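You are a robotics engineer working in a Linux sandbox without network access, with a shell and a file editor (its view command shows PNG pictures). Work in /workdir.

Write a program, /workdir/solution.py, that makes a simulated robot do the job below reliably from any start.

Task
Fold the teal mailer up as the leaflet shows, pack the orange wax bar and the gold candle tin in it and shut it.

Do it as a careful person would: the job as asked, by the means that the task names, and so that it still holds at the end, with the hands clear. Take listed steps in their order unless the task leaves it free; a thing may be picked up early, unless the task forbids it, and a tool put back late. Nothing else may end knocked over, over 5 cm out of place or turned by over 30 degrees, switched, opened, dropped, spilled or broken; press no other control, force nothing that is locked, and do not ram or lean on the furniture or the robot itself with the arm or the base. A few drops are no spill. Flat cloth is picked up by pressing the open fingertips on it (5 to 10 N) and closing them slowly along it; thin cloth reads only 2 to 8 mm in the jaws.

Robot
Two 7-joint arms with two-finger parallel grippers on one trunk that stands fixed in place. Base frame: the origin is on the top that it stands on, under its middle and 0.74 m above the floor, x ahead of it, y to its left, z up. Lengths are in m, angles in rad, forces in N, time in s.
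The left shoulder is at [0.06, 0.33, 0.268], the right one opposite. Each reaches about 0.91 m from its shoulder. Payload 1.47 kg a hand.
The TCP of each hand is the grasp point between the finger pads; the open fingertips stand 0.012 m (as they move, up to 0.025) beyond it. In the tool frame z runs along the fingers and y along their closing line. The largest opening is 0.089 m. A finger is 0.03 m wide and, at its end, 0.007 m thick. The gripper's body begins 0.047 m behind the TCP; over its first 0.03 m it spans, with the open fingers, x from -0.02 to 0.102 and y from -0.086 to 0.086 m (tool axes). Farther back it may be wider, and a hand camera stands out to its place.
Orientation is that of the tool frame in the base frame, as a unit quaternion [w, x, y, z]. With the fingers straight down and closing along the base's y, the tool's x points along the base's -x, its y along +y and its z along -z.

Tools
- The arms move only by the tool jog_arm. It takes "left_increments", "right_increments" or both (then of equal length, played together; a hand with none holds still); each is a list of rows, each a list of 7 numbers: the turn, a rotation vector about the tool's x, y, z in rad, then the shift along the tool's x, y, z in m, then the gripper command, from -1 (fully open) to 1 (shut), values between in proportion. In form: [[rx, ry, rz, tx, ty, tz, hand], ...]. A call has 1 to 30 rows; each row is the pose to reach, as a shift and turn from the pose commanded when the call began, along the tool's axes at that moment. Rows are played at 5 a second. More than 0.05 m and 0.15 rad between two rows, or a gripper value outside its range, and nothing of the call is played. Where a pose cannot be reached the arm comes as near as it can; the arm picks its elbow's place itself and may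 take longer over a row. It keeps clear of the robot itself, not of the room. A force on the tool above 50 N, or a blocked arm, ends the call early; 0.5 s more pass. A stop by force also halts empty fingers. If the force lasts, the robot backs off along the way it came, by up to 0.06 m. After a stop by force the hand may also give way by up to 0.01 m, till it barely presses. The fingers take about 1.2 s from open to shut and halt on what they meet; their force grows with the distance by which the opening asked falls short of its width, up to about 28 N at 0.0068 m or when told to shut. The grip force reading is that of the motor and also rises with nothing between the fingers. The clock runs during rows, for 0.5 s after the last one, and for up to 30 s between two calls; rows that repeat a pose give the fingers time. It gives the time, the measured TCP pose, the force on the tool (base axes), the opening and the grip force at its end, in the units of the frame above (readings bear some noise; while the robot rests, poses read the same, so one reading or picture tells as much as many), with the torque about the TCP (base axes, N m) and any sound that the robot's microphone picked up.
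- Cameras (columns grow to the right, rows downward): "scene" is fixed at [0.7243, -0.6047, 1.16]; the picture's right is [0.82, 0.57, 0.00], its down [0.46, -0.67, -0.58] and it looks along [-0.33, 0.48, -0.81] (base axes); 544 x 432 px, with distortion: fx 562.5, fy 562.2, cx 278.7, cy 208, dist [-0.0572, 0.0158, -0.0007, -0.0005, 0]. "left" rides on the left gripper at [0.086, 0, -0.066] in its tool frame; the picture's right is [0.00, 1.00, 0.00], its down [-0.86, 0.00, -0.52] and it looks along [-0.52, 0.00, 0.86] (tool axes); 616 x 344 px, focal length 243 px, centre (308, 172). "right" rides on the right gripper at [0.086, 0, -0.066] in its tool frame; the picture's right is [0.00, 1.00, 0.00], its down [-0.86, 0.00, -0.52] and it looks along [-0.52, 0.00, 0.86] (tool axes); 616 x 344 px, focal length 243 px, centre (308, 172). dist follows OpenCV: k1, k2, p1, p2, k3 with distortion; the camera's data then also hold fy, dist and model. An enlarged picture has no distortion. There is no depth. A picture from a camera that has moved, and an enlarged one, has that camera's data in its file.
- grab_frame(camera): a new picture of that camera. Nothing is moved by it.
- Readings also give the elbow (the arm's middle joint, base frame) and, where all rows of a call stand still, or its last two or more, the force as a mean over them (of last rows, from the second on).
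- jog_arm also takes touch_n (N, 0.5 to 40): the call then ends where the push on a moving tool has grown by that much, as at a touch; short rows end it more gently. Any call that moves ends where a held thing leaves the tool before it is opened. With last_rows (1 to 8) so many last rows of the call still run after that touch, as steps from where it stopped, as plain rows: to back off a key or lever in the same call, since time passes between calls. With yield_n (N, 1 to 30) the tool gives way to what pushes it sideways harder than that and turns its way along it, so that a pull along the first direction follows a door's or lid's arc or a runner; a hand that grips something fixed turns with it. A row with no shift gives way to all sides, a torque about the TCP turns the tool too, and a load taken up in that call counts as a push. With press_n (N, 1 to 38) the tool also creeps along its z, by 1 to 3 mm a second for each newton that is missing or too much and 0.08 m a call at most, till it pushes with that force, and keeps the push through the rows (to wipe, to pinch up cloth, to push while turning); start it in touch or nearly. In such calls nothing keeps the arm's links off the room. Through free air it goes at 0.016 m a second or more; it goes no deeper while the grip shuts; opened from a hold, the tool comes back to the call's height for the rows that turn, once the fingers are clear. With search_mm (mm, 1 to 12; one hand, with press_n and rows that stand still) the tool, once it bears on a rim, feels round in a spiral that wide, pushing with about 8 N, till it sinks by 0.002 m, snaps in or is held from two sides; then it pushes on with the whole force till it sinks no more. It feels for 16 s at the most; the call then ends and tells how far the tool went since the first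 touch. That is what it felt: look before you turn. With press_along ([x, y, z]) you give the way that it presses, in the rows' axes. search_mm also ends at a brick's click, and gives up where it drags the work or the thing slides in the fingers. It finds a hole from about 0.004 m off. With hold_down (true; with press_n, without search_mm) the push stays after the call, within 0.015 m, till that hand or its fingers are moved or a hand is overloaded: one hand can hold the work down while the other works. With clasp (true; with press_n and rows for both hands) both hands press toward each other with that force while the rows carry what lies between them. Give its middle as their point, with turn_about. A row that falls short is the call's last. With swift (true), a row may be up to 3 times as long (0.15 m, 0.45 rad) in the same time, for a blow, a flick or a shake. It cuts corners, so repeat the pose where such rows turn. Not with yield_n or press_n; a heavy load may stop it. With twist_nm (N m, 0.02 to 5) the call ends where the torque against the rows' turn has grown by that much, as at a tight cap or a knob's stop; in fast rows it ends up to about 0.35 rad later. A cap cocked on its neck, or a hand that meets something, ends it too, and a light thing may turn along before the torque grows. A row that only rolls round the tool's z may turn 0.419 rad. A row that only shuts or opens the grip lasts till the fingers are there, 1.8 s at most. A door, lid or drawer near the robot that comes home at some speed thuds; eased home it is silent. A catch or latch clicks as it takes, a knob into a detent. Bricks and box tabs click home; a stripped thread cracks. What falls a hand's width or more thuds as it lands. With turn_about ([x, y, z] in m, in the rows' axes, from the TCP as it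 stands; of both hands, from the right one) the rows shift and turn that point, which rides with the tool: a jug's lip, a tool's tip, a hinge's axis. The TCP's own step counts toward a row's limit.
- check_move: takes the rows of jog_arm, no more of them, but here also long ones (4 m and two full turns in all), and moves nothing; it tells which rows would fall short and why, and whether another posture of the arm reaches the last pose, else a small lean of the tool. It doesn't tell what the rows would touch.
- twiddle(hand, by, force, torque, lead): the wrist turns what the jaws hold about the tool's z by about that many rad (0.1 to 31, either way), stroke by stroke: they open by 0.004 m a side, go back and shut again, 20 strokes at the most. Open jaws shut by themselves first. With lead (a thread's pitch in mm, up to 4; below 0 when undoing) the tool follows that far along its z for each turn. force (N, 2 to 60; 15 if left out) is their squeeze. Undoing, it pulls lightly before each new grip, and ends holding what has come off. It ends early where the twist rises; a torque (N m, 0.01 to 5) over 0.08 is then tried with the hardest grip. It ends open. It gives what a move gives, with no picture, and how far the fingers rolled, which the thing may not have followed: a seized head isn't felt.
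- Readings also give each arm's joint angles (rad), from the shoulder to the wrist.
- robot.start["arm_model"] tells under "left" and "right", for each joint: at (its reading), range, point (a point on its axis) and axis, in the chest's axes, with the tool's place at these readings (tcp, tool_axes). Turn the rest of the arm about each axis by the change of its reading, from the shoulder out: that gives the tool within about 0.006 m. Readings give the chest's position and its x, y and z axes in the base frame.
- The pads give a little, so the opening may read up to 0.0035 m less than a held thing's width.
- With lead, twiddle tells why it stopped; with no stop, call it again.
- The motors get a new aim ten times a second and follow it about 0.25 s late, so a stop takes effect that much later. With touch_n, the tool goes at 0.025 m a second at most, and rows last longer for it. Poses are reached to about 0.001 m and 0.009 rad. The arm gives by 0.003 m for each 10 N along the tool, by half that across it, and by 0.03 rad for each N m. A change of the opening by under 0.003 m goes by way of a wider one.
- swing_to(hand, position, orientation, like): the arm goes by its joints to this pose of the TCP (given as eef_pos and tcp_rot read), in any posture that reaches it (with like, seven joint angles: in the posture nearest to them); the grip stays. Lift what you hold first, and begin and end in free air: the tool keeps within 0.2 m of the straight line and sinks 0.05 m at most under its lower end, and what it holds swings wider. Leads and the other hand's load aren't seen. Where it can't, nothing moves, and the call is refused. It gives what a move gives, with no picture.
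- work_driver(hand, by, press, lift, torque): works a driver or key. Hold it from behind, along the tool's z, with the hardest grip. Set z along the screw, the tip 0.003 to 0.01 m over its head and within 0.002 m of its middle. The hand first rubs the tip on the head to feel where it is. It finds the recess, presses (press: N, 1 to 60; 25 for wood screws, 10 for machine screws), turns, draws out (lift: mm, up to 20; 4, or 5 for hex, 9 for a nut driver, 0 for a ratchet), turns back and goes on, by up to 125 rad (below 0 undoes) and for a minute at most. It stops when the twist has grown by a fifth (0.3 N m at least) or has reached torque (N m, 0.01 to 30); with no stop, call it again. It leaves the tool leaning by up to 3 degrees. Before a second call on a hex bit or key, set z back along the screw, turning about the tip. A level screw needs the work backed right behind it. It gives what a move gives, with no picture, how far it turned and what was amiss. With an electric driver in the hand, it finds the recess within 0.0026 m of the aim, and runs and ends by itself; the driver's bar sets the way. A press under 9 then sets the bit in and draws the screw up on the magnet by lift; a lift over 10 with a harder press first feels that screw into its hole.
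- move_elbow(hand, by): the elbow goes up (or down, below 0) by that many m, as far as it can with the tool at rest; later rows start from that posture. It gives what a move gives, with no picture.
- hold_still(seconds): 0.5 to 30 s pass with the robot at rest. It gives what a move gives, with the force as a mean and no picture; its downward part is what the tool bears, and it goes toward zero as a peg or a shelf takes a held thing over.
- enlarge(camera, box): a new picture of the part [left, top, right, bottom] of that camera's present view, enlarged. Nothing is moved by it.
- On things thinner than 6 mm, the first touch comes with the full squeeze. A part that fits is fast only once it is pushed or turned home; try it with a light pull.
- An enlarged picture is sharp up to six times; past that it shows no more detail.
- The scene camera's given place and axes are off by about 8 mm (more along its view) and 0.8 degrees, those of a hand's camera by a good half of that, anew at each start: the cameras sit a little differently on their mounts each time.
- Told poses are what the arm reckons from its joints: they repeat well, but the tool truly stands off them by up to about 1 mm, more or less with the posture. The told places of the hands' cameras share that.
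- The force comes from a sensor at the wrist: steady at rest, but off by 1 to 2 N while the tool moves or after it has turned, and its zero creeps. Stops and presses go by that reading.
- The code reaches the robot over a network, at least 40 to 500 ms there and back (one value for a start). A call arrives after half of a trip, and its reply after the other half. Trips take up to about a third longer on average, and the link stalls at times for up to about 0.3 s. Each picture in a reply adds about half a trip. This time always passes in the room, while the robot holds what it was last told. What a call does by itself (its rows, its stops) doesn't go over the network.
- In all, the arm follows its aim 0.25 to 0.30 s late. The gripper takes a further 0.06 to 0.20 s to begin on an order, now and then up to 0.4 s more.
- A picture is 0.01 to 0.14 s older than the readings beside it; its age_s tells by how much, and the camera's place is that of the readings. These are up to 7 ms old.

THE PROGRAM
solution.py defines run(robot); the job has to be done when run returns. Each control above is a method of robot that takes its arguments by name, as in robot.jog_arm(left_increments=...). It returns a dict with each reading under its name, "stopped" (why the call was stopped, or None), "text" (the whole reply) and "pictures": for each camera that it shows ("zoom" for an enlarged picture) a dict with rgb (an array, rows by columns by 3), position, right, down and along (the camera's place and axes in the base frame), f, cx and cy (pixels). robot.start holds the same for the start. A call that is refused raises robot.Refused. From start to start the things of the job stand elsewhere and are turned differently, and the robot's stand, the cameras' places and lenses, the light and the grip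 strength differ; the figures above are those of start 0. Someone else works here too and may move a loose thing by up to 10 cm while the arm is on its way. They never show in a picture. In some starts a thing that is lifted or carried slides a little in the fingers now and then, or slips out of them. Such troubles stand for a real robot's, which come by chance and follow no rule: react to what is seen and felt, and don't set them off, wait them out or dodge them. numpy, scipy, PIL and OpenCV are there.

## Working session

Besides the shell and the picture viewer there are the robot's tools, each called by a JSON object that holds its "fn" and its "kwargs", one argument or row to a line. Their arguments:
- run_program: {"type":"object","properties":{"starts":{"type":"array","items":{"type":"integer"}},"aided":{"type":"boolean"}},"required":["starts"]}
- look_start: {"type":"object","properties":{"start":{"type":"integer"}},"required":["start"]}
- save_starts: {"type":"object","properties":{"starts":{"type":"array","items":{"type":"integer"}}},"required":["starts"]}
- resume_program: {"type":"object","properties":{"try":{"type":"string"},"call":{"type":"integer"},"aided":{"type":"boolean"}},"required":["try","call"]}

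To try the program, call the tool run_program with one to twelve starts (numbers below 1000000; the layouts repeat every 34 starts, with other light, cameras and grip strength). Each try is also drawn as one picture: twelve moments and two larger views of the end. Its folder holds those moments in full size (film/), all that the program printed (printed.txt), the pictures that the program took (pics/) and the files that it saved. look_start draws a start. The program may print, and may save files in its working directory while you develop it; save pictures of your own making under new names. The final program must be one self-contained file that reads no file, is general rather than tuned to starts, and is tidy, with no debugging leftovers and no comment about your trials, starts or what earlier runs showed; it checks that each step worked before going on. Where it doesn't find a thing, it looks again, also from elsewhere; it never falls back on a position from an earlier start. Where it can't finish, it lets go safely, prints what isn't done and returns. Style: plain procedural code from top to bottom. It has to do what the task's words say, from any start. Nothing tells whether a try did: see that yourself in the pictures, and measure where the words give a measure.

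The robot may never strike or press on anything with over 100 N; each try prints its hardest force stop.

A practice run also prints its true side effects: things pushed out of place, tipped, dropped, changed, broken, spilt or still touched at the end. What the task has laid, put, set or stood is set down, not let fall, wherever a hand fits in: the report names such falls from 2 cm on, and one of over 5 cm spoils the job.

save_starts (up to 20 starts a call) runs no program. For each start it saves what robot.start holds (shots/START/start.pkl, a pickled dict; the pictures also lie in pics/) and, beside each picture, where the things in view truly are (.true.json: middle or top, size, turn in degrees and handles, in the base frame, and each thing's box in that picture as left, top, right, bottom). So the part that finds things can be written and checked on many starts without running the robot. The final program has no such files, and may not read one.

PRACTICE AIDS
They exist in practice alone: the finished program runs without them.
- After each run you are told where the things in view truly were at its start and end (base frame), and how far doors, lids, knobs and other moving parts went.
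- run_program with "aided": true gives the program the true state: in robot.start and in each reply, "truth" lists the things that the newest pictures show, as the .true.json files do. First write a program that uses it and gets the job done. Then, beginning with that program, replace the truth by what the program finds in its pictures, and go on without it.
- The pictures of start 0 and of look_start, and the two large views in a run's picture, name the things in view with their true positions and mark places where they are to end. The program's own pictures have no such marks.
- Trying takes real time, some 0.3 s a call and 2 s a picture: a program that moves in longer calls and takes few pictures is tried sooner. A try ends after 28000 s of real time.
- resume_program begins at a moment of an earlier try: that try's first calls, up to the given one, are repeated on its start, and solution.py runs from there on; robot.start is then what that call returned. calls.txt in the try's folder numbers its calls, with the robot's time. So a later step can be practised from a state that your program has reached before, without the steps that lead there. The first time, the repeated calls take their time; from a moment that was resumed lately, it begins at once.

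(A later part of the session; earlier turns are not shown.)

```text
truly, at the end (base frame, m): teal mailer right wall top middle [0.347, 0.057, 0.064], turned to 92.5 degrees (shut 90.0, open 0.0); teal mailer left wall top middle [0.345, -0.133, 0.064], turned to 92.2 degrees (shut 90.0, open 0.0); teal mailer right outer wall middle [0.347, 0.061, 0.033], turned to 89.6 degrees (shut 90.0, open 0.0); teal mailer left outer wall middle [0.345, -0.136, 0.033], turned to 89.6 degrees (shut 90.0, open 0.0); teal mailer right lid wing middle [0.346, 0.05, 0.039], turned to 89.0 degrees (shut 90.0, open 0.0); teal mailer left lid wing middle [0.344, -0.125, 0.039], turned to 90.0 degrees (shut 90.0, open 0.0); teal mailer right inner wall middle [0.347, 0.054, 0.033], turned to 86.8 degrees (shut 90.0, open 0.0); teal mailer left inner wall middle [0.345, -0.129, 0.033], turned to 87.1 degrees (shut 90.0, open 0.0); teal mailer lid middle [0.345, -0.038, 0.062], turned to 91.2 degrees (shut 90.0, open 0.0); teal mailer front wall middle [0.403, -0.038, 0.033], turned to 89.1 degrees (shut 90.0, open 0.0); teal mailer back wall middle [0.29, -0.037, 0.033], turned to 91.2 degrees (shut 90.0, open 0.0); thumb nut middle [0.293, -0.515, 0.008], turned -90.0 degrees; pipe rack middle [0.208, -0.55, 0.01], turned 90.0 degrees
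truly, parts that move: teal mailer front wall turns from 90 (shut) to 0 (open) degrees: 0 at the start, 0 to 145.9 on the way, 89.1 at the end; teal mailer left front ear turns from 90 (shut) to 0 (open) degrees: -0 at the start, -25.8 to 149.4 on the way, 89.5 at the end; teal mailer right front ear turns from 90 (shut) to 0 (open) degrees: -0 at the start, -25.8 to 149.6 on the way, 89.5 at the end; teal mailer left outer wall turns from 90 (shut) to 0 (open) degrees: 0 at the start, 0 to 90.3 on the way, 89.6 at the end; teal mailer right outer wall turns from 90 (shut) to 0 (open) degrees: -0 at the start, -0.1 to 90.4 on the way, 89.6 at the end; teal mailer left wall top turns from 90 (shut) to 0 (open) degrees: 0 at the start, 0 to 98.6 on the way, 92.2 at the end; teal mailer right inner wall turns from 90 (shut) to 0 (open) degrees: 0 at the start, 0 to 109.3 on the way, 86.8 at the end; teal mailer right wall top turns from 90 (shut) to 0 (open) degrees: 0 at the start, 0 to 98.4 on the way, 92.5 at the end
The mailer is folded, packed and shut.

start 244: the program ran to its end; ended at 568 s after 328 calls; force stops 0; side effects: none; picture: runs/079_start244/film.png
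truly, at the start (base frame, m): teal mailer middle [0.23, -0.028, 0.002], turned 98.0 degrees; orange wax bar middle [0.055, 0.193, 0.009], turned -69.0 degrees; teal mailer inside top [0.226, -0.028, 0.003], turned 98.0 degrees; gold candle tin middle [0.208, 0.32, 0.01], turned -18.0 degrees; teal mailer front wall middle [0.317, -0.015, 0.002], turned to 0.0 degrees (shut 90.0, open 0.0); teal mailer right front ear middle [0.3, 0.103, 0.002], turned to -0.0 degrees (shut 90.0, open 0.0); teal mailer left front ear middle [0.333, -0.134, 0.002], turned to -0.0 degrees (shut 90.0, open 0.0); teal mailer right inner wall middle [0.203, 0.17, 0.002], turned to 0.0 degrees (shut 90.0, open 0.0); teal mailer right outer wall middle [0.213, 0.101, 0.002], turned to -0.0 degrees (shut 90.0, open 0.0); teal mailer right wall top middle [0.208, 0.136, 0.002], turned to 0.0 degrees (shut 90.0, open 0.0); teal mailer left outer wall middle [0.248, -0.156, 0.002], turned to 0.0 degrees (shut 90.0, open 0.0); teal mailer left wall top middle [0.253, -0.191, 0.002], turned to 0.0 degrees (shut 90.0, open 0.0)
truly, at the end (base frame, m): teal mailer right wall top middle [0.343, 0.057, 0.064], turned to 92.5 degrees (shut 90.0, open 0.0); teal mailer left wall top middle [0.34, -0.133, 0.064], turned to 92.6 degrees (shut 90.0, open 0.0); teal mailer right outer wall middle [0.343, 0.061, 0.033], turned to 89.6 degrees (shut 90.0, open 0.0); teal mailer right lid wing middle [0.342, 0.049, 0.039], turned to 89.0 degrees (shut 90.0, open 0.0); teal mailer left outer wall middle [0.339, -0.137, 0.033], turned to 89.6 degrees (shut 90.0, open 0.0); teal mailer left lid wing middle [0.339, -0.125, 0.039], turned to 89.0 degrees (shut 90.0, open 0.0); teal mailer right inner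 wall middle [0.343, 0.053, 0.033], turned to 86.8 degrees (shut 90.0, open 0.0); teal mailer left inner wall middle [0.34, -0.129, 0.033], turned to 86.7 degrees (shut 90.0, open 0.0); teal mailer lid middle [0.341, -0.038, 0.062], turned to 91.2 degrees (shut 90.0, open 0.0); teal mailer front wall middle [0.398, -0.039, 0.033], turned to 89.1 degrees (shut 90.0, open 0.0); teal mailer back wall middle [0.285, -0.037, 0.033], turned to 91.2 degrees (shut 90.0, open 0.0); thumb nut middle [0.293, -0.515, 0.008], turned -90.0 degrees; pipe rack middle [0.208, -0.55, 0.01], turned 90.0 degrees
truly, parts that move: teal mailer front wall turns from 90 (shut) to 0 (open) degrees: 0 at the start, 0 to 140.5 on the way, 89.1 at the end; teal mailer right front ear turns from 90 (shut) to 0 (open) degrees: -0 at the start, -11.6 to 151.1 on the way, 89.5 at the end; teal mailer left front ear turns from 90 (shut) to 0 (open) degrees: -0 at the start, -11.6 to 147.9 on the way, 89.5 at the end; teal mailer right inner wall turns from 90 (shut) to 0 (open) degrees: 0 at the start, 0 to 109.3 on the way, 86.8 at the end; teal mailer right outer wall turns from 90 (shut) to 0 (open) degrees: -0 at the start, -0 to 90.4 on the way, 89.6 at the end; teal mailer right wall top turns from 90 (shut) to 0 (open) degrees: 0 at the start, 0 to 98.2 on the way, 92.5 at the end; teal mailer left outer wall turns from 90 (shut) to 0 (open) degrees: 0 at the start, 0 to 90.3 on the way, 89.6 at the end; teal mailer left wall top turns from 90 (shut) to 0 (open) degrees: 0 at the start, 0 to 97.8 on the way, 92.6 at the end
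The mailer is folded, packed and shut.

start 245: the program ran to its end; ended at 588 s after 344 calls; force stops 0; side effects: none; picture: runs/079_start245/film.png
truly, at the start (base frame, m): teal mailer middle [0.202, -0.067, 0.002], turned 68.0 degrees; orange wax bar middle [0.062, 0.224, 0.009], turned -45.0 degrees; teal mailer inside top [0.199, -0.066, 0.003], turned 68.0 degrees; gold candle tin middle [0.223, 0.341, 0.01], turned 115.0 degrees; teal mailer right front ear middle [0.327, 0.012, 0.002], turned to -0.0 degrees (shut 90.0, open 0.0); teal mailer front wall middle [0.284, -0.1, 0.002], turned to 0.0 degrees (shut 90.0, open 0.0); teal mailer right wall top middle [0.264, 0.086, 0.002], turned to 0.0 degrees (shut 90.0, open 0.0); teal mailer right inner wall middle [0.276, 0.118, 0.002], turned to 0.0 degrees (shut 90.0, open 0.0); teal mailer right outer wall middle [0.251, 0.053, 0.002], turned to -0.0 degrees (shut 90.0, open 0.0); teal mailer left front ear middle [0.238, -0.211, 0.002], turned to -0.0 degrees (shut 90.0, open 0.0); teal mailer right back ear middle [0.166, 0.076, 0.002], turned to 0.0 degrees (shut 90.0, open 0.0)
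truly, at the end (base frame, m): teal mailer right wall top middle [0.29, 0.058, 0.064], turned to 91.3 degrees (shut 90.0, open 0.0); teal mailer left wall top middle [0.288, -0.132, 0.064], turned to 92.7 degrees (shut 90.0, open 0.0); teal mailer right outer wall middle [0.29, 0.062, 0.033], turned to 89.6 degrees (shut 90.0, open 0.0); teal mailer left outer wall middle [0.288, -0.135, 0.033], turned to 89.6 degrees (shut 90.0, open 0.0); teal mailer right lid wing middle [0.289, 0.05, 0.039], turned to 89.3 degrees (shut 90.0, open 0.0); teal mailer left lid wing middle [0.287, -0.124, 0.039], turned to 89.2 degrees (shut 90.0, open 0.0); teal mailer right inner wall middle [0.29, 0.055, 0.033], turned to 88.0 degrees (shut 90.0, open 0.0); teal mailer left inner wall middle [0.288, -0.128, 0.033], turned to 86.7 degrees (shut 90.0, open 0.0); teal mailer lid middle [0.289, -0.037, 0.062], turned to 91.2 degrees (shut 90.0, open 0.0); teal mailer front wall middle [0.346, -0.038, 0.033], turned to 89.1 degrees (shut 90.0, open 0.0); teal mailer back wall middle [0.233, -0.036, 0.033], turned to 91.2 degrees (shut 90.0, open 0.0); thumb nut middle [0.243, -0.465, 0.008], turned -90.0 degrees; vent pipe middle [0.158, -0.472, 0.039], turned -90.0 degrees; pipe rack middle [0.158, -0.5, 0.01], turned 90.0 degrees
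truly, parts that move: teal mailer right front ear turns from 90 (shut) to 0 (open) degrees: -0 at the start, -13.4 to 147.7 on the way, 89.5 at the end; teal mailer front wall turns from 90 (shut) to 0 (open) degrees: 0 at the start, 0 to 141.4 on the way, 89.1 at the end; teal mailer right wall top turns from 90 (shut) to 0 (open) degrees: 0 at the start, 0 to 97.5 on the way, 91.3 at the end; teal mailer right inner wall turns from 90 (shut) to 0 (open) degrees: 0 at the start, 0 to 109 on the way, 88 at the end; teal mailer right outer wall turns from 90 (shut) to 0 (open) degrees: -0 at the start, -0 to 90.4 on the way, 89.6 at the end; teal mailer left front ear turns from 90 (shut) to 0 (open) degrees: -0 at the start, -13.4 to 150.2 on the way, 89.5 at the end; teal mailer right back ear turns from 90 (shut) to 0 (open) degrees: 0 at the start, -27.4 to 158.5 on the way, 89.5 at the end; teal mailer left outer wall turns from 90 (shut) to 0 (open) degrees: 0 at the start, 0 to 90.2 on the way, 89.6 at the end
The mailer is folded, packed and shut.

start 246: the program ran to its end; ended at 555 s after 319 calls; force stops 0; side effects: none; picture: runs/079_start246/film.png
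truly, at the start (base frame, m): teal mailer middle [0.225, -0.05, 0.002], turned 82.0 degrees; orange wax bar middle [0.365, 0.164, 0.009], turned -101.0 degrees; teal mailer inside top [0.221, -0.05, 0.003], turned 82.0 degrees; gold candle tin middle [0.23, 0.331, 0.01], turned -83.0 degrees; teal mailer front wall middle [0.311, -0.063, 0.002], turned to 0.0 degrees (shut 90.0, open 0.0); teal mailer left front ear middle [0.293, -0.181, 0.002], turned to -0.0 degrees (shut 90.0, open 0.0); teal mailer right front ear middle [0.328, 0.056, 0.002], turned to -0.0 degrees (shut 90.0, open 0.0); teal mailer left outer wall middle [0.206, -0.179, 0.002], turned to 0.0 degrees (shut 90.0, open 0.0); teal mailer right outer wall middle [0.243, 0.078, 0.002], turned to -0.0 degrees (shut 90.0, open 0.0); teal mailer left wall top middle [0.201, -0.213, 0.002], turned to 0.0 degrees (shut 90.0, open 0.0); teal mailer right wall top middle [0.248, 0.113, 0.002], turned to 0.0 degrees (shut 90.0, open 0.0); teal mailer back wall middle [0.137, -0.038, 0.002], turned to -0.0 degrees (shut 90.0, open 0.0); teal mailer left inner wall middle [0.196, -0.247, 0.002], turned to 0.0 degrees (shut 90.0, open 0.0); teal mailer right inner wall middle [0.253, 0.147, 0.002], turned to 0.0 degrees (shut 90.0, open 0.0); teal mailer left back ear middle [0.122, -0.156, 0.002], turned to 0.0 degrees (shut 90.0, open 0.0); teal mailer right back ear middle [0.156, 0.081, 0.002], turned to 0.0 degrees (shut 90.0, open 0.0)
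truly, at the end (base frame, m): teal mailer right wall top middle [0.342, 0.057, 0.064], turned to 91.4 degrees (shut 90.0, open 0.0); teal mailer left wall top middle [0.338, -0.133, 0.064], turned to 91.9 degrees (shut 90.0, open 0.0); teal mailer right outer wall middle [0.342, 0.06, 0.033], turned to 89.6 degrees (shut 90.0, open 0.0); teal mailer right lid wing middle [0.341, 0.049, 0.039], turned to 89.0 degrees (shut 90.0, open 0.0); teal mailer left outer wall middle [0.338, -0.137, 0.033], turned to 89.6 degrees (shut 90.0, open 0.0); teal mailer right inner wall middle [0.342, 0.053, 0.033], turned to 88.0 degrees (shut 90.0, open 0.0); teal mailer left lid wing middle [0.338, -0.126, 0.039], turned to 89.0 degrees (shut 90.0, open 0.0); teal mailer left inner wall middle [0.339, -0.13, 0.033], turned to 87.5 degrees (shut 90.0, open 0.0); teal mailer lid middle [0.34, -0.038, 0.062], turned to 91.2 degrees (shut 90.0, open 0.0); teal mailer front wall middle [0.397, -0.039, 0.033], turned to 89.1 degrees (shut 90.0, open 0.0); teal mailer back wall middle [0.285, -0.037, 0.033], turned to 91.2 degrees (shut 90.0, open 0.0); thumb nut middle [0.293, -0.515, 0.008], turned -90.0 degrees; vent pipe middle [0.208, -0.522, 0.039], turned -90.0 degrees; pipe rack middle [0.208, -0.55, 0.01], turned 90.0 degrees; vent pipe middle [0.208, -0.578, 0.039], turned -90.0 degrees
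truly, parts that move: teal mailer front wall turns from 90 (shut) to 0 (open) degrees: 0 at the start, 0 to 140.3 on the way, 89.1 at the end; teal mailer left front ear turns from 90 (shut) to 0 (open) degrees: -0 at the start, -11.2 to 149.1 on the way, 89.5 at the end; teal mailer right front ear turns from 90 (shut) to 0 (open) degrees: -0 at the start, -11.2 to 149.3 on the way, 89.5 at the end; teal mailer left outer wall turns from 90 (shut) to 0 (open) degrees: 0 at the start, 0 to 90.4 on the way, 89.6 at the end; teal mailer right outer wall turns from 90 (shut) to 0 (open) degrees: -0 at the start, -0.1 to 90.4 on the way, 89.6 at the end; teal mailer left wall top turns from 90 (shut) to 0 (open) degrees: 0 at the start, 0 to 95.7 on the way, 91.9 at the end; teal mailer right wall top turns from 90 (shut) to 0 (open) degrees: 0 at the start, 0 to 93.7 on the way, 91.4 at the end; teal mailer back wall turns from 90 (shut) to 0 (open) degrees: -0 at the start, -1.3 to 149 on the way, 91.2 at the end
The mailer is folded, packed and shut.

start 247: the program ran to its end; ended at 595 s after 320 calls; force stops 0; side effects: none; picture: runs/079_start247/film.png
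truly, at the start (base frame, m): teal mailer middle [0.214, -0.101, 0.002], turned 92.0 degrees; orange wax bar middle [0.116, 0.17, 0.009], turned 42.0 degrees; teal mailer inside top [0.21, -0.101, 0.003], turned 92.0 degrees; gold candle tin middle [0.242, 0.221, 0.01], turned 159.0 degrees; teal mailer left front ear middle [0.305, -0.217, 0.002], turned to -0.0 degrees (shut 90.0, open 0.0); teal mailer front wall middle [0.302, -0.097, 0.002], turned to 0.0 degrees (shut 90.0, open 0.0); teal mailer left outer wall middle [0.219, -0.231, 0.002], turned to 0.0 degrees (shut 90.0, open 0.0); teal mailer right front ear middle [0.296, 0.023, 0.002], turned to -0.0 degrees (shut 90.0, open 0.0); teal mailer left wall top middle [0.221, -0.265, 0.002], turned to 0.0 degrees (shut 90.0, open 0.0); teal mailer left inner wall middle [0.222, -0.3, 0.002], turned to 0.0 degrees (shut 90.0, open 0.0); teal mailer right inner wall middle [0.207, 0.098, 0.002], turned to 0.0 degrees (shut 90.0, open 0.0); teal mailer right wall top middle [0.208, 0.064, 0.002], turned to 0.0 degrees (shut 90.0, open 0.0); teal mailer right outer wall middle [0.209, 0.029, 0.002], turned to -0.0 degrees (shut 90.0, open 0.0); teal mailer left back ear middle [0.132, -0.224, 0.002], turned to 0.0 degrees (shut 90.0, open 0.0); teal mailer back wall middle [0.126, -0.104, 0.002], turned to -0.0 degrees (shut 90.0, open 0.0); teal mailer right back ear middle [0.123, 0.016, 0.002], turned to 0.0 degrees (shut 90.0, open 0.0)
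truly, at the end (base frame, m): teal mailer right wall top middle [0.352, 0.055, 0.064], turned to 92.5 degrees (shut 90.0, open 0.0); teal mailer left wall top middle [0.346, -0.135, 0.064], turned to 92.4 degrees (shut 90.0, open 0.0); teal mailer right outer wall middle [0.352, 0.058, 0.033], turned to 89.6 degrees (shut 90.0, open 0.0); teal mailer right lid wing middle [0.35, 0.047, 0.039], turned to 89.9 degrees (shut 90.0, open 0.0); teal mailer left outer wall middle [0.346, -0.139, 0.033], turned to 89.6 degrees (shut 90.0, open 0.0); teal mailer right inner wall middle [0.351, 0.051, 0.033], turned to 86.8 degrees (shut 90.0, open 0.0); teal mailer left lid wing middle [0.345, -0.127, 0.039], turned to 89.0 degrees (shut 90.0, open 0.0); teal mailer left inner wall middle [0.346, -0.131, 0.033], turned to 86.9 degrees (shut 90.0, open 0.0); teal mailer lid middle [0.348, -0.04, 0.062], turned to 91.2 degrees (shut 90.0, open 0.0); teal mailer front wall middle [0.406, -0.042, 0.033], turned to 89.1 degrees (shut 90.0, open 0.0); teal mailer back wall middle [0.293, -0.038, 0.033], turned to 91.2 degrees (shut 90.0, open 0.0); thumb nut middle [0.293, -0.515, 0.008], turned -90.0 degrees; vent pipe middle [0.208, -0.522, 0.039], turned -90.0 degrees; pipe rack middle [0.208, -0.55, 0.01], turned 90.0 degrees
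truly, parts that move: teal mailer left front ear turns from 90 (shut) to 0 (open) degrees: -0 at the start, -15.9 to 149.8 on the way, 89.5 at the end; teal mailer front wall turns from 90 (shut) to 0 (open) degrees: 0 at the start, 0 to 142.2 on the way, 89.1 at the end; teal mailer left outer wall turns from 90 (shut) to 0 (open) degrees: 0 at the start, 0 to 90.4 on the way, 89.6 at the end; teal mailer right front ear turns from 90 (shut) to 0 (open) degrees: -0 at the start, -15.9 to 149.8 on the way, 89.5 at the end; teal mailer left wall top turns from 90 (shut) to 0 (open) degrees: 0 at the start, 0 to 98.4 on the way, 92.4 at the end; teal mailer left inner wall turns from 90 (shut) to 0 (open) degrees: 0 at the start, 0 to 110.2 on the way, 86.9 at the end; teal mailer right inner wall turns from 90 (shut) to 0 (open) degrees: 0 at the start, 0 to 109.4 on the way, 86.8 at the end; teal mailer right wall top turns from 90 (shut) to 0 (open) degrees: 0 at the start, 0 to 98.1 on the way, 92.5 at the end
The mailer is folded, packed and shut.

start 248: the program ran to its end; ended at 573 s after 332 calls; force stops 0; side effects: none; picture: runs/079_start248/film.png
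truly, at the start (base frame, m): teal mailer middle [0.263, -0.04, 0.002], turned 102.0 degrees; orange wax bar middle [0.346, 0.266, 0.009], turned 85.0 degrees; teal mailer inside top [0.259, -0.04, 0.003], turned 102.0 degrees; gold candle tin middle [0.101, 0.129, 0.01], turned -174.0 degrees; teal mailer left front ear middle [0.373, -0.139, 0.002], turned to -0.0 degrees (shut 90.0, open 0.0); teal mailer front wall middle [0.349, -0.021, 0.002], turned to 0.0 degrees (shut 90.0, open 0.0); teal mailer left outer wall middle [0.29, -0.167, 0.002], turned to 0.0 degrees (shut 90.0, open 0.0); teal mailer left wall top middle [0.297, -0.201, 0.002], turned to 0.0 degrees (shut 90.0, open 0.0); teal mailer right front ear middle [0.323, 0.096, 0.002], turned to -0.0 degrees (shut 90.0, open 0.0); teal mailer left inner wall middle [0.304, -0.234, 0.002], turned to 0.0 degrees (shut 90.0, open 0.0); teal mailer left back ear middle [0.203, -0.175, 0.002], turned to 0.0 degrees (shut 90.0, open 0.0); teal mailer right outer wall middle [0.236, 0.088, 0.002], turned to -0.0 degrees (shut 90.0, open 0.0); teal mailer back wall middle [0.177, -0.058, 0.002], turned to -0.0 degrees (shut 90.0, open 0.0); teal mailer right wall top middle [0.229, 0.122, 0.002], turned to 0.0 degrees (shut 90.0, open 0.0); teal mailer right inner wall middle [0.222, 0.155, 0.002], turned to 0.0 degrees (shut 90.0, open 0.0); teal mailer right back ear middle [0.154, 0.06, 0.002], turned to 0.0 degrees (shut 90.0, open 0.0)
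truly, at the end (base frame, m): teal mailer right wall top middle [0.346, 0.06, 0.064], turned to 92.5 degrees (shut 90.0, open 0.0); teal mailer left wall top middle [0.344, -0.131, 0.064], turned to 92.9 degrees (shut 90.0, open 0.0); teal mailer right outer wall middle [0.346, 0.063, 0.033], turned to 89.6 degrees (shut 90.0, open 0.0); teal mailer right lid wing middle [0.344, 0.051, 0.039], turned to 90.9 degrees (shut 90.0, open 0.0); teal mailer left outer wall middle [0.344, -0.134, 0.033], turned to 89.6 degrees (shut 90.0, open 0.0); teal mailer right inner wall middle [0.346, 0.056, 0.033], turned to 86.8 degrees (shut 90.0, open 0.0); teal mailer left lid wing middle [0.343, -0.123, 0.039], turned to 89.0 degrees (shut 90.0, open 0.0); teal mailer left inner wall middle [0.344, -0.127, 0.033], turned to 86.5 degrees (shut 90.0, open 0.0); teal mailer lid middle [0.344, -0.036, 0.062], turned to 91.6 degrees (shut 90.0, open 0.0); teal mailer front wall middle [0.402, -0.036, 0.033], turned to 89.5 degrees (shut 90.0, open 0.0); teal mailer back wall middle [0.289, -0.035, 0.033], turned to 90.8 degrees (shut 90.0, open 0.0); thumb nut middle [0.293, -0.515, 0.008], turned -90.0 degrees; vent pipe middle [0.208, -0.522, 0.039], turned -90.0 degrees; pipe rack middle [0.208, -0.55, 0.01], turned 90.0 degrees; vent pipe middle [0.208, -0.578, 0.039], turned -90.0 degrees
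truly, parts that move: teal mailer left front ear turns from 90 (shut) to 0 (open) degrees: -0 at the start, -18.7 to 147.5 on the way, 89.5 at the end; teal mailer front wall turns from 90 (shut) to 0 (open) degrees: 0 at the start, 0 to 143.3 on the way, 89.5 at the end; teal mailer left outer wall turns from 90 (shut) to 0 (open) degrees: 0 at the start, 0 to 90.4 on the way, 89.6 at the end; teal mailer left wall top turns from 90 (shut) to 0 (open) degrees: 0 at the start, 0 to 98.7 on the way, 92.9 at the end; teal mailer right front ear turns from 90 (shut) to 0 (open) degrees: -0 at the start, -18.7 to 151 on the way, 89.5 at the end; teal mailer left inner wall turns from 90 (shut) to 0 (open) degrees: 0 at the start, 0 to 109.1 on the way, 86.5 at the end; teal mailer left back ear turns from 90 (shut) to 0 (open) degrees: 0 at the start, -33.4 to 140.2 on the way, 89.5 at the end; teal mailer right outer wall turns from 90 (shut) to 0 (open) degrees: -0 at the start, -0.1 to 90.4 on the way, 89.6 at the end
The mailer is folded, packed and shut.

start 249: the program ran to its end; ended at 547 s after 328 calls; force stops 0; side effects: none; picture: runs/079_start249/film.png
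truly, at the start (base frame, m): teal mailer middle [0.166, -0.048, 0.002], turned 104.0 degrees; orange wax bar middle [0.221, 0.314, 0.009], turned -111.0 degrees; teal mailer inside top [0.162, -0.049, 0.003], turned 104.0 degrees; gold candle tin middle [0.005, 0.158, 0.01], turned -2.0 degrees; teal mailer front wall middle [0.251, -0.026, 0.002], turned to 0.0 degrees (shut 90.0, open 0.0); teal mailer left front ear middle [0.279, -0.143, 0.002], turned to -0.0 degrees (shut 90.0, open 0.0); teal mailer right front ear middle [0.22, 0.09, 0.002], turned to -0.0 degrees (shut 90.0, open 0.0); teal mailer left outer wall middle [0.198, -0.174, 0.002], turned to 0.0 degrees (shut 90.0, open 0.0); teal mailer left wall top middle [0.206, -0.208, 0.002], turned to 0.0 degrees (shut 90.0, open 0.0); teal mailer left inner wall middle [0.215, -0.241, 0.002], turned to 0.0 degrees (shut 90.0, open 0.0); teal mailer right outer wall middle [0.133, 0.078, 0.002], turned to -0.0 degrees (shut 90.0, open 0.0); teal mailer right wall top middle [0.125, 0.112, 0.002], turned to 0.0 degrees (shut 90.0, open 0.0)
truly, at the end (base frame, m): teal mailer right wall top middle [0.249, 0.057, 0.064], turned to 92.5 degrees (shut 90.0, open 0.0); teal mailer left wall top middle [0.247, -0.133, 0.064], turned to 92.9 degrees (shut 90.0, open 0.0); teal mailer right outer wall middle [0.249, 0.06, 0.033], turned to 89.6 degrees (shut 90.0, open 0.0); teal mailer left outer wall middle [0.247, -0.137, 0.033], turned to 89.6 degrees (shut 90.0, open 0.0); teal mailer right lid wing middle [0.248, 0.048, 0.039], turned to 91.0 degrees (shut 90.0, open 0.0); teal mailer left lid wing middle [0.247, -0.125, 0.039], turned to 89.6 degrees (shut 90.0, open 0.0); teal mailer right inner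 wall middle [0.249, 0.053, 0.033], turned to 86.8 degrees (shut 90.0, open 0.0); teal mailer left inner wall middle [0.247, -0.13, 0.033], turned to 86.5 degrees (shut 90.0, open 0.0); teal mailer lid middle [0.248, -0.038, 0.062], turned to 91.2 degrees (shut 90.0, open 0.0); teal mailer front wall middle [0.305, -0.039, 0.033], turned to 89.1 degrees (shut 90.0, open 0.0); teal mailer back wall middle [0.192, -0.038, 0.033], turned to 91.2 degrees (shut 90.0, open 0.0); thumb nut middle [0.193, -0.515, 0.008], turned -90.0 degrees; vent pipe middle [0.108, -0.522, 0.039], turned -90.0 degrees; pipe rack middle [0.108, -0.55, 0.01], turned 90.0 degrees; vent pipe middle [0.108, -0.578, 0.039], turned -90.0 degrees
truly, parts that move: teal mailer front wall turns from 90 (shut) to 0 (open) degrees: 0 at the start, 0 to 139.6 on the way, 89.1 at the end; teal mailer left front ear turns from 90 (shut) to 0 (open) degrees: -0 at the start, -9.7 to 150.9 on the way, 89.5 at the end; teal mailer right front ear turns from 90 (shut) to 0 (open) degrees: -0 at the start, -9.7 to 148.5 on the way, 89.5 at the end; teal mailer left outer wall turns from 90 (shut) to 0 (open) degrees: 0 at the start, 0 to 90.4 on the way, 89.6 at the end; teal mailer left wall top turns from 90 (shut) to 0 (open) degrees: 0 at the start, 0 to 99.1 on the way, 92.9 at the end; teal mailer left inner wall turns from 90 (shut) to 0 (open) degrees: 0 at the start, 0 to 106.7 on the way, 86.5 at the end; teal mailer right outer wall turns from 90 (shut) to 0 (open) degrees: -0 at the start, -0.1 to 90.4 on the way, 89.6 at the end; teal mailer right wall top turns from 90 (shut) to 0 (open) degrees: 0 at the start, 0 to 98.5 on the way, 92.5 at the end
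The mailer is folded, packed and shut.
```

```bash
cd /workdir && cat tools/inside.py && python tools/inside.py 079
```

```text
import sys,glob,json,cv2,numpy as np
tiles=[]
for d in sorted(glob.glob(f'/workdir/runs/{sys.argv[1]}_*')):
    pick=None
    for f in sorted(glob.glob(d+'/pics/*.png')):
        if 'scene' in f: continue
        c=json.load(open(f[:-4]+'.json')); p=np.array(c['position']); a=np.array(c['along'])
        if not (0.19<p[2]<0.25 and a[2]<-0.78 and abs(a[1])>0.5 and -0.27<p[1]<-0.04): continue
        im=cv2.imread(f).astype(int); warm=(im[...,2]-im[...,0]>70)[60:330,180:440].sum()
        if warm>1500: pick=f
    a=cv2.imread(pick)[20:344,128:488] if pick else np.zeros((324,360,3),np.uint8)
    a=cv2.resize(a,(240,216)); cv2.putText(a,d.split('_')[-1],(3,14),0,0.5,(0,0,255),2)
    e=cv2.imread(sorted(glob.glob(d+'/pics/*_left.png'))[-1])[20:344,128:488]; e=cv2.resize(e,(240,216))
    tiles.append(np.vstack([a,e]))
n=6 if len(tiles)>10 else 5
while len(tiles)%n: tiles.append(tiles[0]*0)
cv2.imwrite('/workdir/view/a.png',np.vstack([np.hstack(tiles[i:i+n]) for i in range(0,len(tiles),n)]))
```

View /workdir/view/a.png

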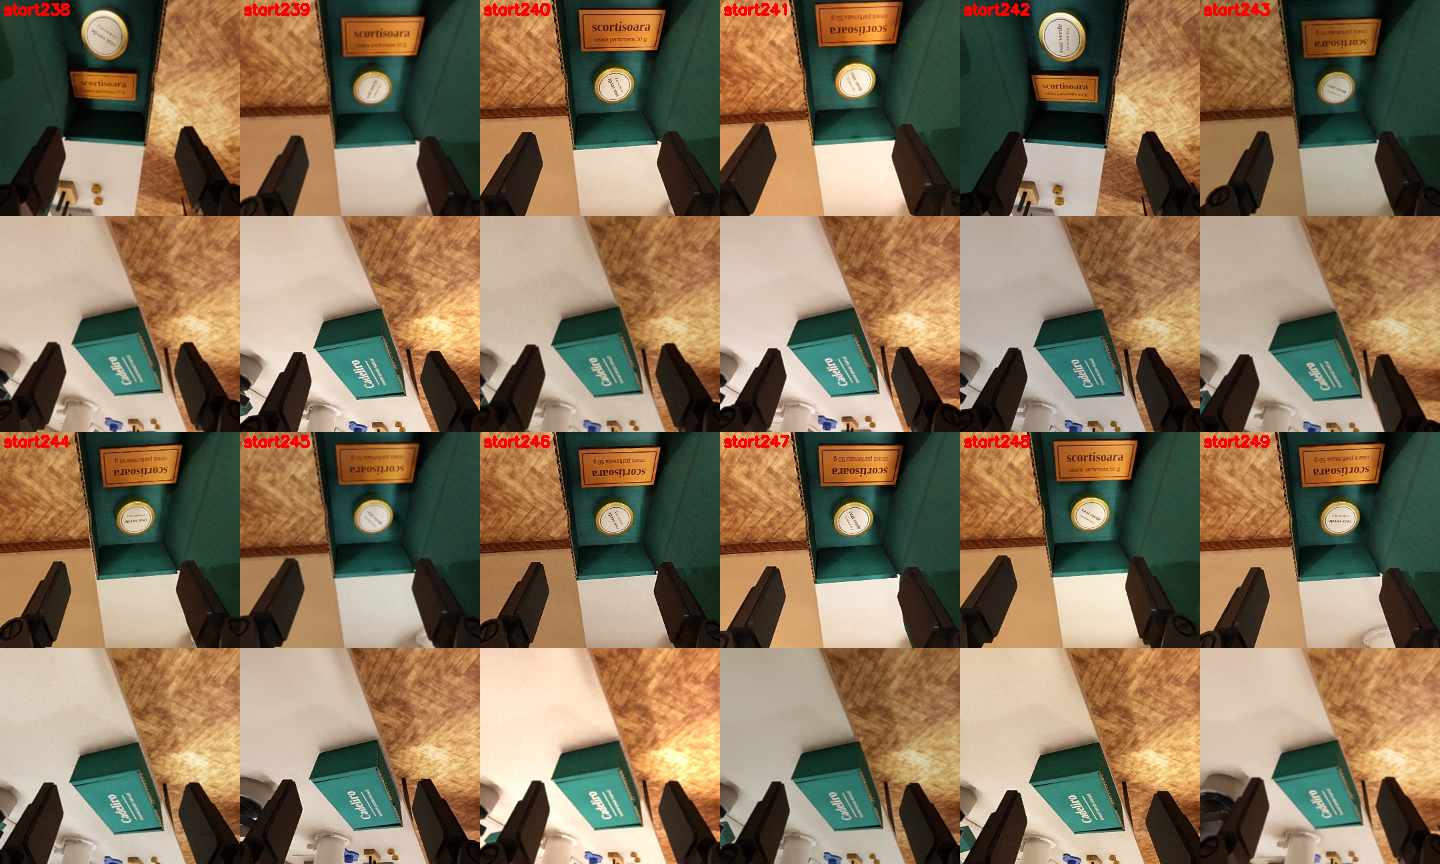

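{"fn": "run_program", "kwargs": {
  "starts": [250,251,252,253,254,255,256,257,258,259,260,261]
}}

```text
start 250: the program ran to its end; ended at 575 s after 312 calls; force stops 0; side effects: none; picture: runs/080_start250/film.png
truly, at the start (base frame, m): teal mailer middle [0.238, -0.053, 0.002], turned 94.0 degrees; orange wax bar middle [0.292, 0.266, 0.009], turned 115.0 degrees; teal mailer inside top [0.234, -0.053, 0.003], turned 94.0 degrees; gold candle tin middle [0.103, 0.135, 0.01], turned 157.0 degrees; teal mailer front wall middle [0.325, -0.048, 0.002], turned to 0.0 degrees (shut 90.0, open 0.0); teal mailer left front ear middle [0.332, -0.167, 0.002], turned to -0.0 degrees (shut 90.0, open 0.0); teal mailer right front ear middle [0.317, 0.072, 0.002], turned to -0.0 degrees (shut 90.0, open 0.0); teal mailer left outer wall middle [0.246, -0.183, 0.002], turned to 0.0 degrees (shut 90.0, open 0.0); teal mailer right outer wall middle [0.229, 0.077, 0.002], turned to -0.0 degrees (shut 90.0, open 0.0); teal mailer left wall top middle [0.248, -0.218, 0.002], turned to 0.0 degrees (shut 90.0, open 0.0); teal mailer right inner wall middle [0.225, 0.146, 0.002], turned to 0.0 degrees (shut 90.0, open 0.0); teal mailer right wall top middle [0.227, 0.111, 0.002], turned to 0.0 degrees (shut 90.0, open 0.0); teal mailer left inner wall middle [0.25, -0.252, 0.002], turned to 0.0 degrees (shut 90.0, open 0.0); teal mailer back wall middle [0.15, -0.059, 0.002], turned to -0.0 degrees (shut 90.0, open 0.0); teal mailer left back ear middle [0.159, -0.178, 0.002], turned to 0.0 degrees (shut 90.0, open 0.0); teal mailer right back ear middle [0.144, 0.061, 0.002], turned to 0.0 degrees (shut 90.0, open 0.0)
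truly, at the end (base frame, m): teal mailer right wall top middle [0.298, 0.063, 0.064], turned to 92.2 degrees (shut 90.0, open 0.0); teal mailer left wall top middle [0.293, -0.127, 0.064], turned to 92.6 degrees (shut 90.0, open 0.0); teal mailer right outer wall middle [0.298, 0.066, 0.033], turned to 89.6 degrees (shut 90.0, open 0.0); teal mailer right lid wing middle [0.297, 0.055, 0.039], turned to 89.4 degrees (shut 90.0, open 0.0); teal mailer right inner wall middle [0.298, 0.059, 0.033], turned to 87.1 degrees (shut 90.0, open 0.0); teal mailer left outer wall middle [0.293, -0.131, 0.033], turned to 89.6 degrees (shut 90.0, open 0.0); teal mailer left lid wing middle [0.293, -0.12, 0.039], turned to 89.0 degrees (shut 90.0, open 0.0); teal mailer left inner wall middle [0.293, -0.124, 0.033], turned to 86.7 degrees (shut 90.0, open 0.0); teal mailer lid middle [0.295, -0.032, 0.062], turned to 91.2 degrees (shut 90.0, open 0.0); teal mailer front wall middle [0.353, -0.034, 0.033], turned to 89.1 degrees (shut 90.0, open 0.0); teal mailer tuck flap middle [0.35, -0.034, 0.032], turned to 88.4 degrees (shut 90.0, open 0.0); teal mailer back wall middle [0.24, -0.031, 0.033], turned to 91.2 degrees (shut 90.0, open 0.0); thumb nut middle [0.243, -0.515, 0.008], turned -90.0 degrees; vent pipe middle [0.158, -0.522, 0.039], turned -90.0 degrees; pipe rack middle [0.158, -0.55, 0.01], turned 90.0 degrees
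truly, parts that move: teal mailer front wall turns from 90 (shut) to 0 (open) degrees: 0 at the start, 0 to 141.5 on the way, 89.1 at the end; teal mailer left front ear turns from 90 (shut) to 0 (open) degrees: -0 at the start, -13.7 to 148.3 on the way, 89.5 at the end; teal mailer right front ear turns from 90 (shut) to 0 (open) degrees: -0 at the start, -13.7 to 148.5 on the way, 89.5 at the end; teal mailer left outer wall turns from 90 (shut) to 0 (open) degrees: 0 at the start, 0 to 90.3 on the way, 89.6 at the end; teal mailer right outer wall turns from 90 (shut) to 0 (open) degrees: -0 at the start, -0.1 to 90.4 on the way, 89.6 at the end; teal mailer left wall top turns from 90 (shut) to 0 (open) degrees: 0 at the start, 0 to 97.1 on the way, 92.6 at the end; teal mailer right inner wall turns from 90 (shut) to 0 (open) degrees: 0 at the start, 0 to 108.7 on the way, 87.1 at the end; teal mailer right wall top turns from 90 (shut) to 0 (open) degrees: 0 at the start, 0 to 96.5 on the way, 92.2 at the end
The mailer is folded, packed and shut.

start 251: the program ran to its end; ended at 576 s after 339 calls; force stops 0; side effects: none; picture: runs/080_start251/film.png
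truly, at the start (base frame, m): teal mailer middle [0.182, -0.13, 0.002], turned 60.0 degrees; orange wax bar middle [0.078, 0.227, 0.009], turned -34.0 degrees; teal mailer inside top [0.179, -0.128, 0.003], turned 60.0 degrees; gold candle tin middle [0.229, 0.197, 0.01], turned 6.0 degrees; teal mailer right front ear middle [0.317, -0.07, 0.002], turned to -0.0 degrees (shut 90.0, open 0.0); teal mailer front wall middle [0.258, -0.174, 0.002], turned to 0.0 degrees (shut 90.0, open 0.0); teal mailer right inner wall middle [0.282, 0.042, 0.002], turned to 0.0 degrees (shut 90.0, open 0.0); teal mailer right wall top middle [0.265, 0.013, 0.002], turned to 0.0 degrees (shut 90.0, open 0.0); teal mailer right outer wall middle [0.247, -0.018, 0.002], turned to -0.0 degrees (shut 90.0, open 0.0); teal mailer left front ear middle [0.197, -0.277, 0.002], turned to -0.0 degrees (shut 90.0, open 0.0); teal mailer right back ear middle [0.167, 0.017, 0.002], turned to 0.0 degrees (shut 90.0, open 0.0); teal mailer back wall middle [0.106, -0.086, 0.002], turned to -0.0 degrees (shut 90.0, open 0.0); teal mailer left outer wall middle [0.117, -0.243, 0.002], turned to 0.0 degrees (shut 90.0, open 0.0); teal mailer left wall top middle [0.1, -0.273, 0.002], turned to 0.0 degrees (shut 90.0, open 0.0)
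truly, at the end (base frame, m): teal mailer right wall top middle [0.252, 0.058, 0.064], turned to 92.7 degrees (shut 90.0, open 0.0); teal mailer left wall top middle [0.246, -0.132, 0.064], turned to 92.7 degrees (shut 90.0, open 0.0); teal mailer right outer wall middle [0.252, 0.062, 0.033], turned to 89.6 degrees (shut 90.0, open 0.0); teal mailer right lid wing middle [0.251, 0.051, 0.039], turned to 89.0 degrees (shut 90.0, open 0.0); teal mailer right inner wall middle [0.252, 0.055, 0.033], turned to 86.6 degrees (shut 90.0, open 0.0); teal mailer left outer wall middle [0.246, -0.135, 0.033], turned to 89.6 degrees (shut 90.0, open 0.0); teal mailer left lid wing middle [0.246, -0.124, 0.039], turned to 89.0 degrees (shut 90.0, open 0.0); teal mailer left inner wall middle [0.246, -0.128, 0.033], turned to 86.6 degrees (shut 90.0, open 0.0); teal mailer lid middle [0.249, -0.037, 0.062], turned to 91.2 degrees (shut 90.0, open 0.0); teal mailer front wall middle [0.306, -0.038, 0.033], turned to 89.1 degrees (shut 90.0, open 0.0); teal mailer tuck flap middle [0.303, -0.038, 0.032], turned to 88.4 degrees (shut 90.0, open 0.0); teal mailer back wall middle [0.193, -0.035, 0.033], turned to 91.2 degrees (shut 90.0, open 0.0); thumb nut middle [0.193, -0.515, 0.008], turned -90.0 degrees; vent pipe middle [0.108, -0.522, 0.039], turned -90.0 degrees; pipe rack middle [0.108, -0.55, 0.01], turned 90.0 degrees; vent pipe middle [0.108, -0.578, 0.039], turned -90.0 degrees
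truly, parts that move: teal mailer right front ear turns from 90 (shut) to 0 (open) degrees: -0 at the start, -17.2 to 150.9 on the way, 89.5 at the end; teal mailer front wall turns from 90 (shut) to 0 (open) degrees: 0 at the start, 0 to 142.7 on the way, 89.1 at the end; teal mailer right inner wall turns from 90 (shut) to 0 (open) degrees: 0 at the start, 0 to 108.4 on the way, 86.6 at the end; teal mailer right wall top turns from 90 (shut) to 0 (open) degrees: 0 at the start, 0 to 99.2 on the way, 92.7 at the end; teal mailer right outer wall turns from 90 (shut) to 0 (open) degrees: -0 at the start, -0.1 to 90.4 on the way, 89.6 at the end; teal mailer left front ear turns from 90 (shut) to 0 (open) degrees: -0 at the start, -17.2 to 149.3 on the way, 89.5 at the end; teal mailer right back ear turns from 90 (shut) to 0 (open) degrees: 0 at the start, -27.8 to 156.3 on the way, 89.5 at the end; teal mailer back wall turns from 90 (shut) to 0 (open) degrees: -0 at the start, -1.1 to 148 on the way, 91.2 at the end
The mailer is folded, packed and shut.

start 252: the program ran to its end; ended at 543 s after 320 calls; force stops 0; side effects: none; picture: runs/080_start252/film.png
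truly, at the start (base frame, m): teal mailer middle [0.183, -0.141, 0.002], turned 102.0 degrees; orange wax bar middle [0.199, 0.263, 0.009], turned 49.0 degrees; teal mailer inside top [0.179, -0.142, 0.003], turned 102.0 degrees; gold candle tin middle [0.305, 0.139, 0.01], turned 160.0 degrees; teal mailer left front ear middle [0.293, -0.24, 0.002], turned to -0.0 degrees (shut 90.0, open 0.0); teal mailer front wall middle [0.269, -0.123, 0.002], turned to 0.0 degrees (shut 90.0, open 0.0); teal mailer left outer wall middle [0.211, -0.268, 0.002], turned to 0.0 degrees (shut 90.0, open 0.0); teal mailer left wall top middle [0.218, -0.303, 0.002], turned to 0.0 degrees (shut 90.0, open 0.0); teal mailer left inner wall middle [0.225, -0.336, 0.002], turned to 0.0 degrees (shut 90.0, open 0.0); teal mailer right front ear middle [0.242, -0.006, 0.002], turned to -0.0 degrees (shut 90.0, open 0.0); teal mailer left back ear middle [0.124, -0.277, 0.002], turned to 0.0 degrees (shut 90.0, open 0.0); teal mailer right inner wall middle [0.141, 0.053, 0.002], turned to 0.0 degrees (shut 90.0, open 0.0); teal mailer back wall middle [0.097, -0.16, 0.002], turned to -0.0 degrees (shut 90.0, open 0.0); teal mailer right wall top middle [0.148, 0.02, 0.002], turned to 0.0 degrees (shut 90.0, open 0.0); teal mailer right outer wall middle [0.156, -0.014, 0.002], turned to -0.0 degrees (shut 90.0, open 0.0); thumb nut middle [0.243, -0.515, 0.008], turned -90.0 degrees
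truly, at the end (base frame, m): teal mailer left wall top middle [0.295, -0.132, 0.064], turned to 92.6 degrees (shut 90.0, open 0.0); teal mailer right wall top middle [0.297, 0.059, 0.064], turned to 92.4 degrees (shut 90.0, open 0.0); teal mailer left outer wall middle [0.295, -0.135, 0.033], turned to 89.6 degrees (shut 90.0, open 0.0); teal mailer right outer wall middle [0.297, 0.062, 0.033], turned to 89.6 degrees (shut 90.0, open 0.0); teal mailer left lid wing middle [0.294, -0.124, 0.039], turned to 89.6 degrees (shut 90.0, open 0.0); teal mailer right lid wing middle [0.296, 0.051, 0.039], turned to 89.6 degrees (shut 90.0, open 0.0); teal mailer left inner wall middle [0.295, -0.128, 0.033], turned to 86.7 degrees (shut 90.0, open 0.0); teal mailer right inner wall middle [0.297, 0.055, 0.033], turned to 86.9 degrees (shut 90.0, open 0.0); teal mailer lid middle [0.296, -0.037, 0.062], turned to 91.2 degrees (shut 90.0, open 0.0); teal mailer front wall middle [0.353, -0.037, 0.033], turned to 89.1 degrees (shut 90.0, open 0.0); teal mailer back wall middle [0.24, -0.036, 0.033], turned to 91.2 degrees (shut 90.0, open 0.0); thumb nut middle [0.243, -0.515, 0.008], turned -90.0 degrees; pipe rack middle [0.158, -0.55, 0.01], turned 90.0 degrees
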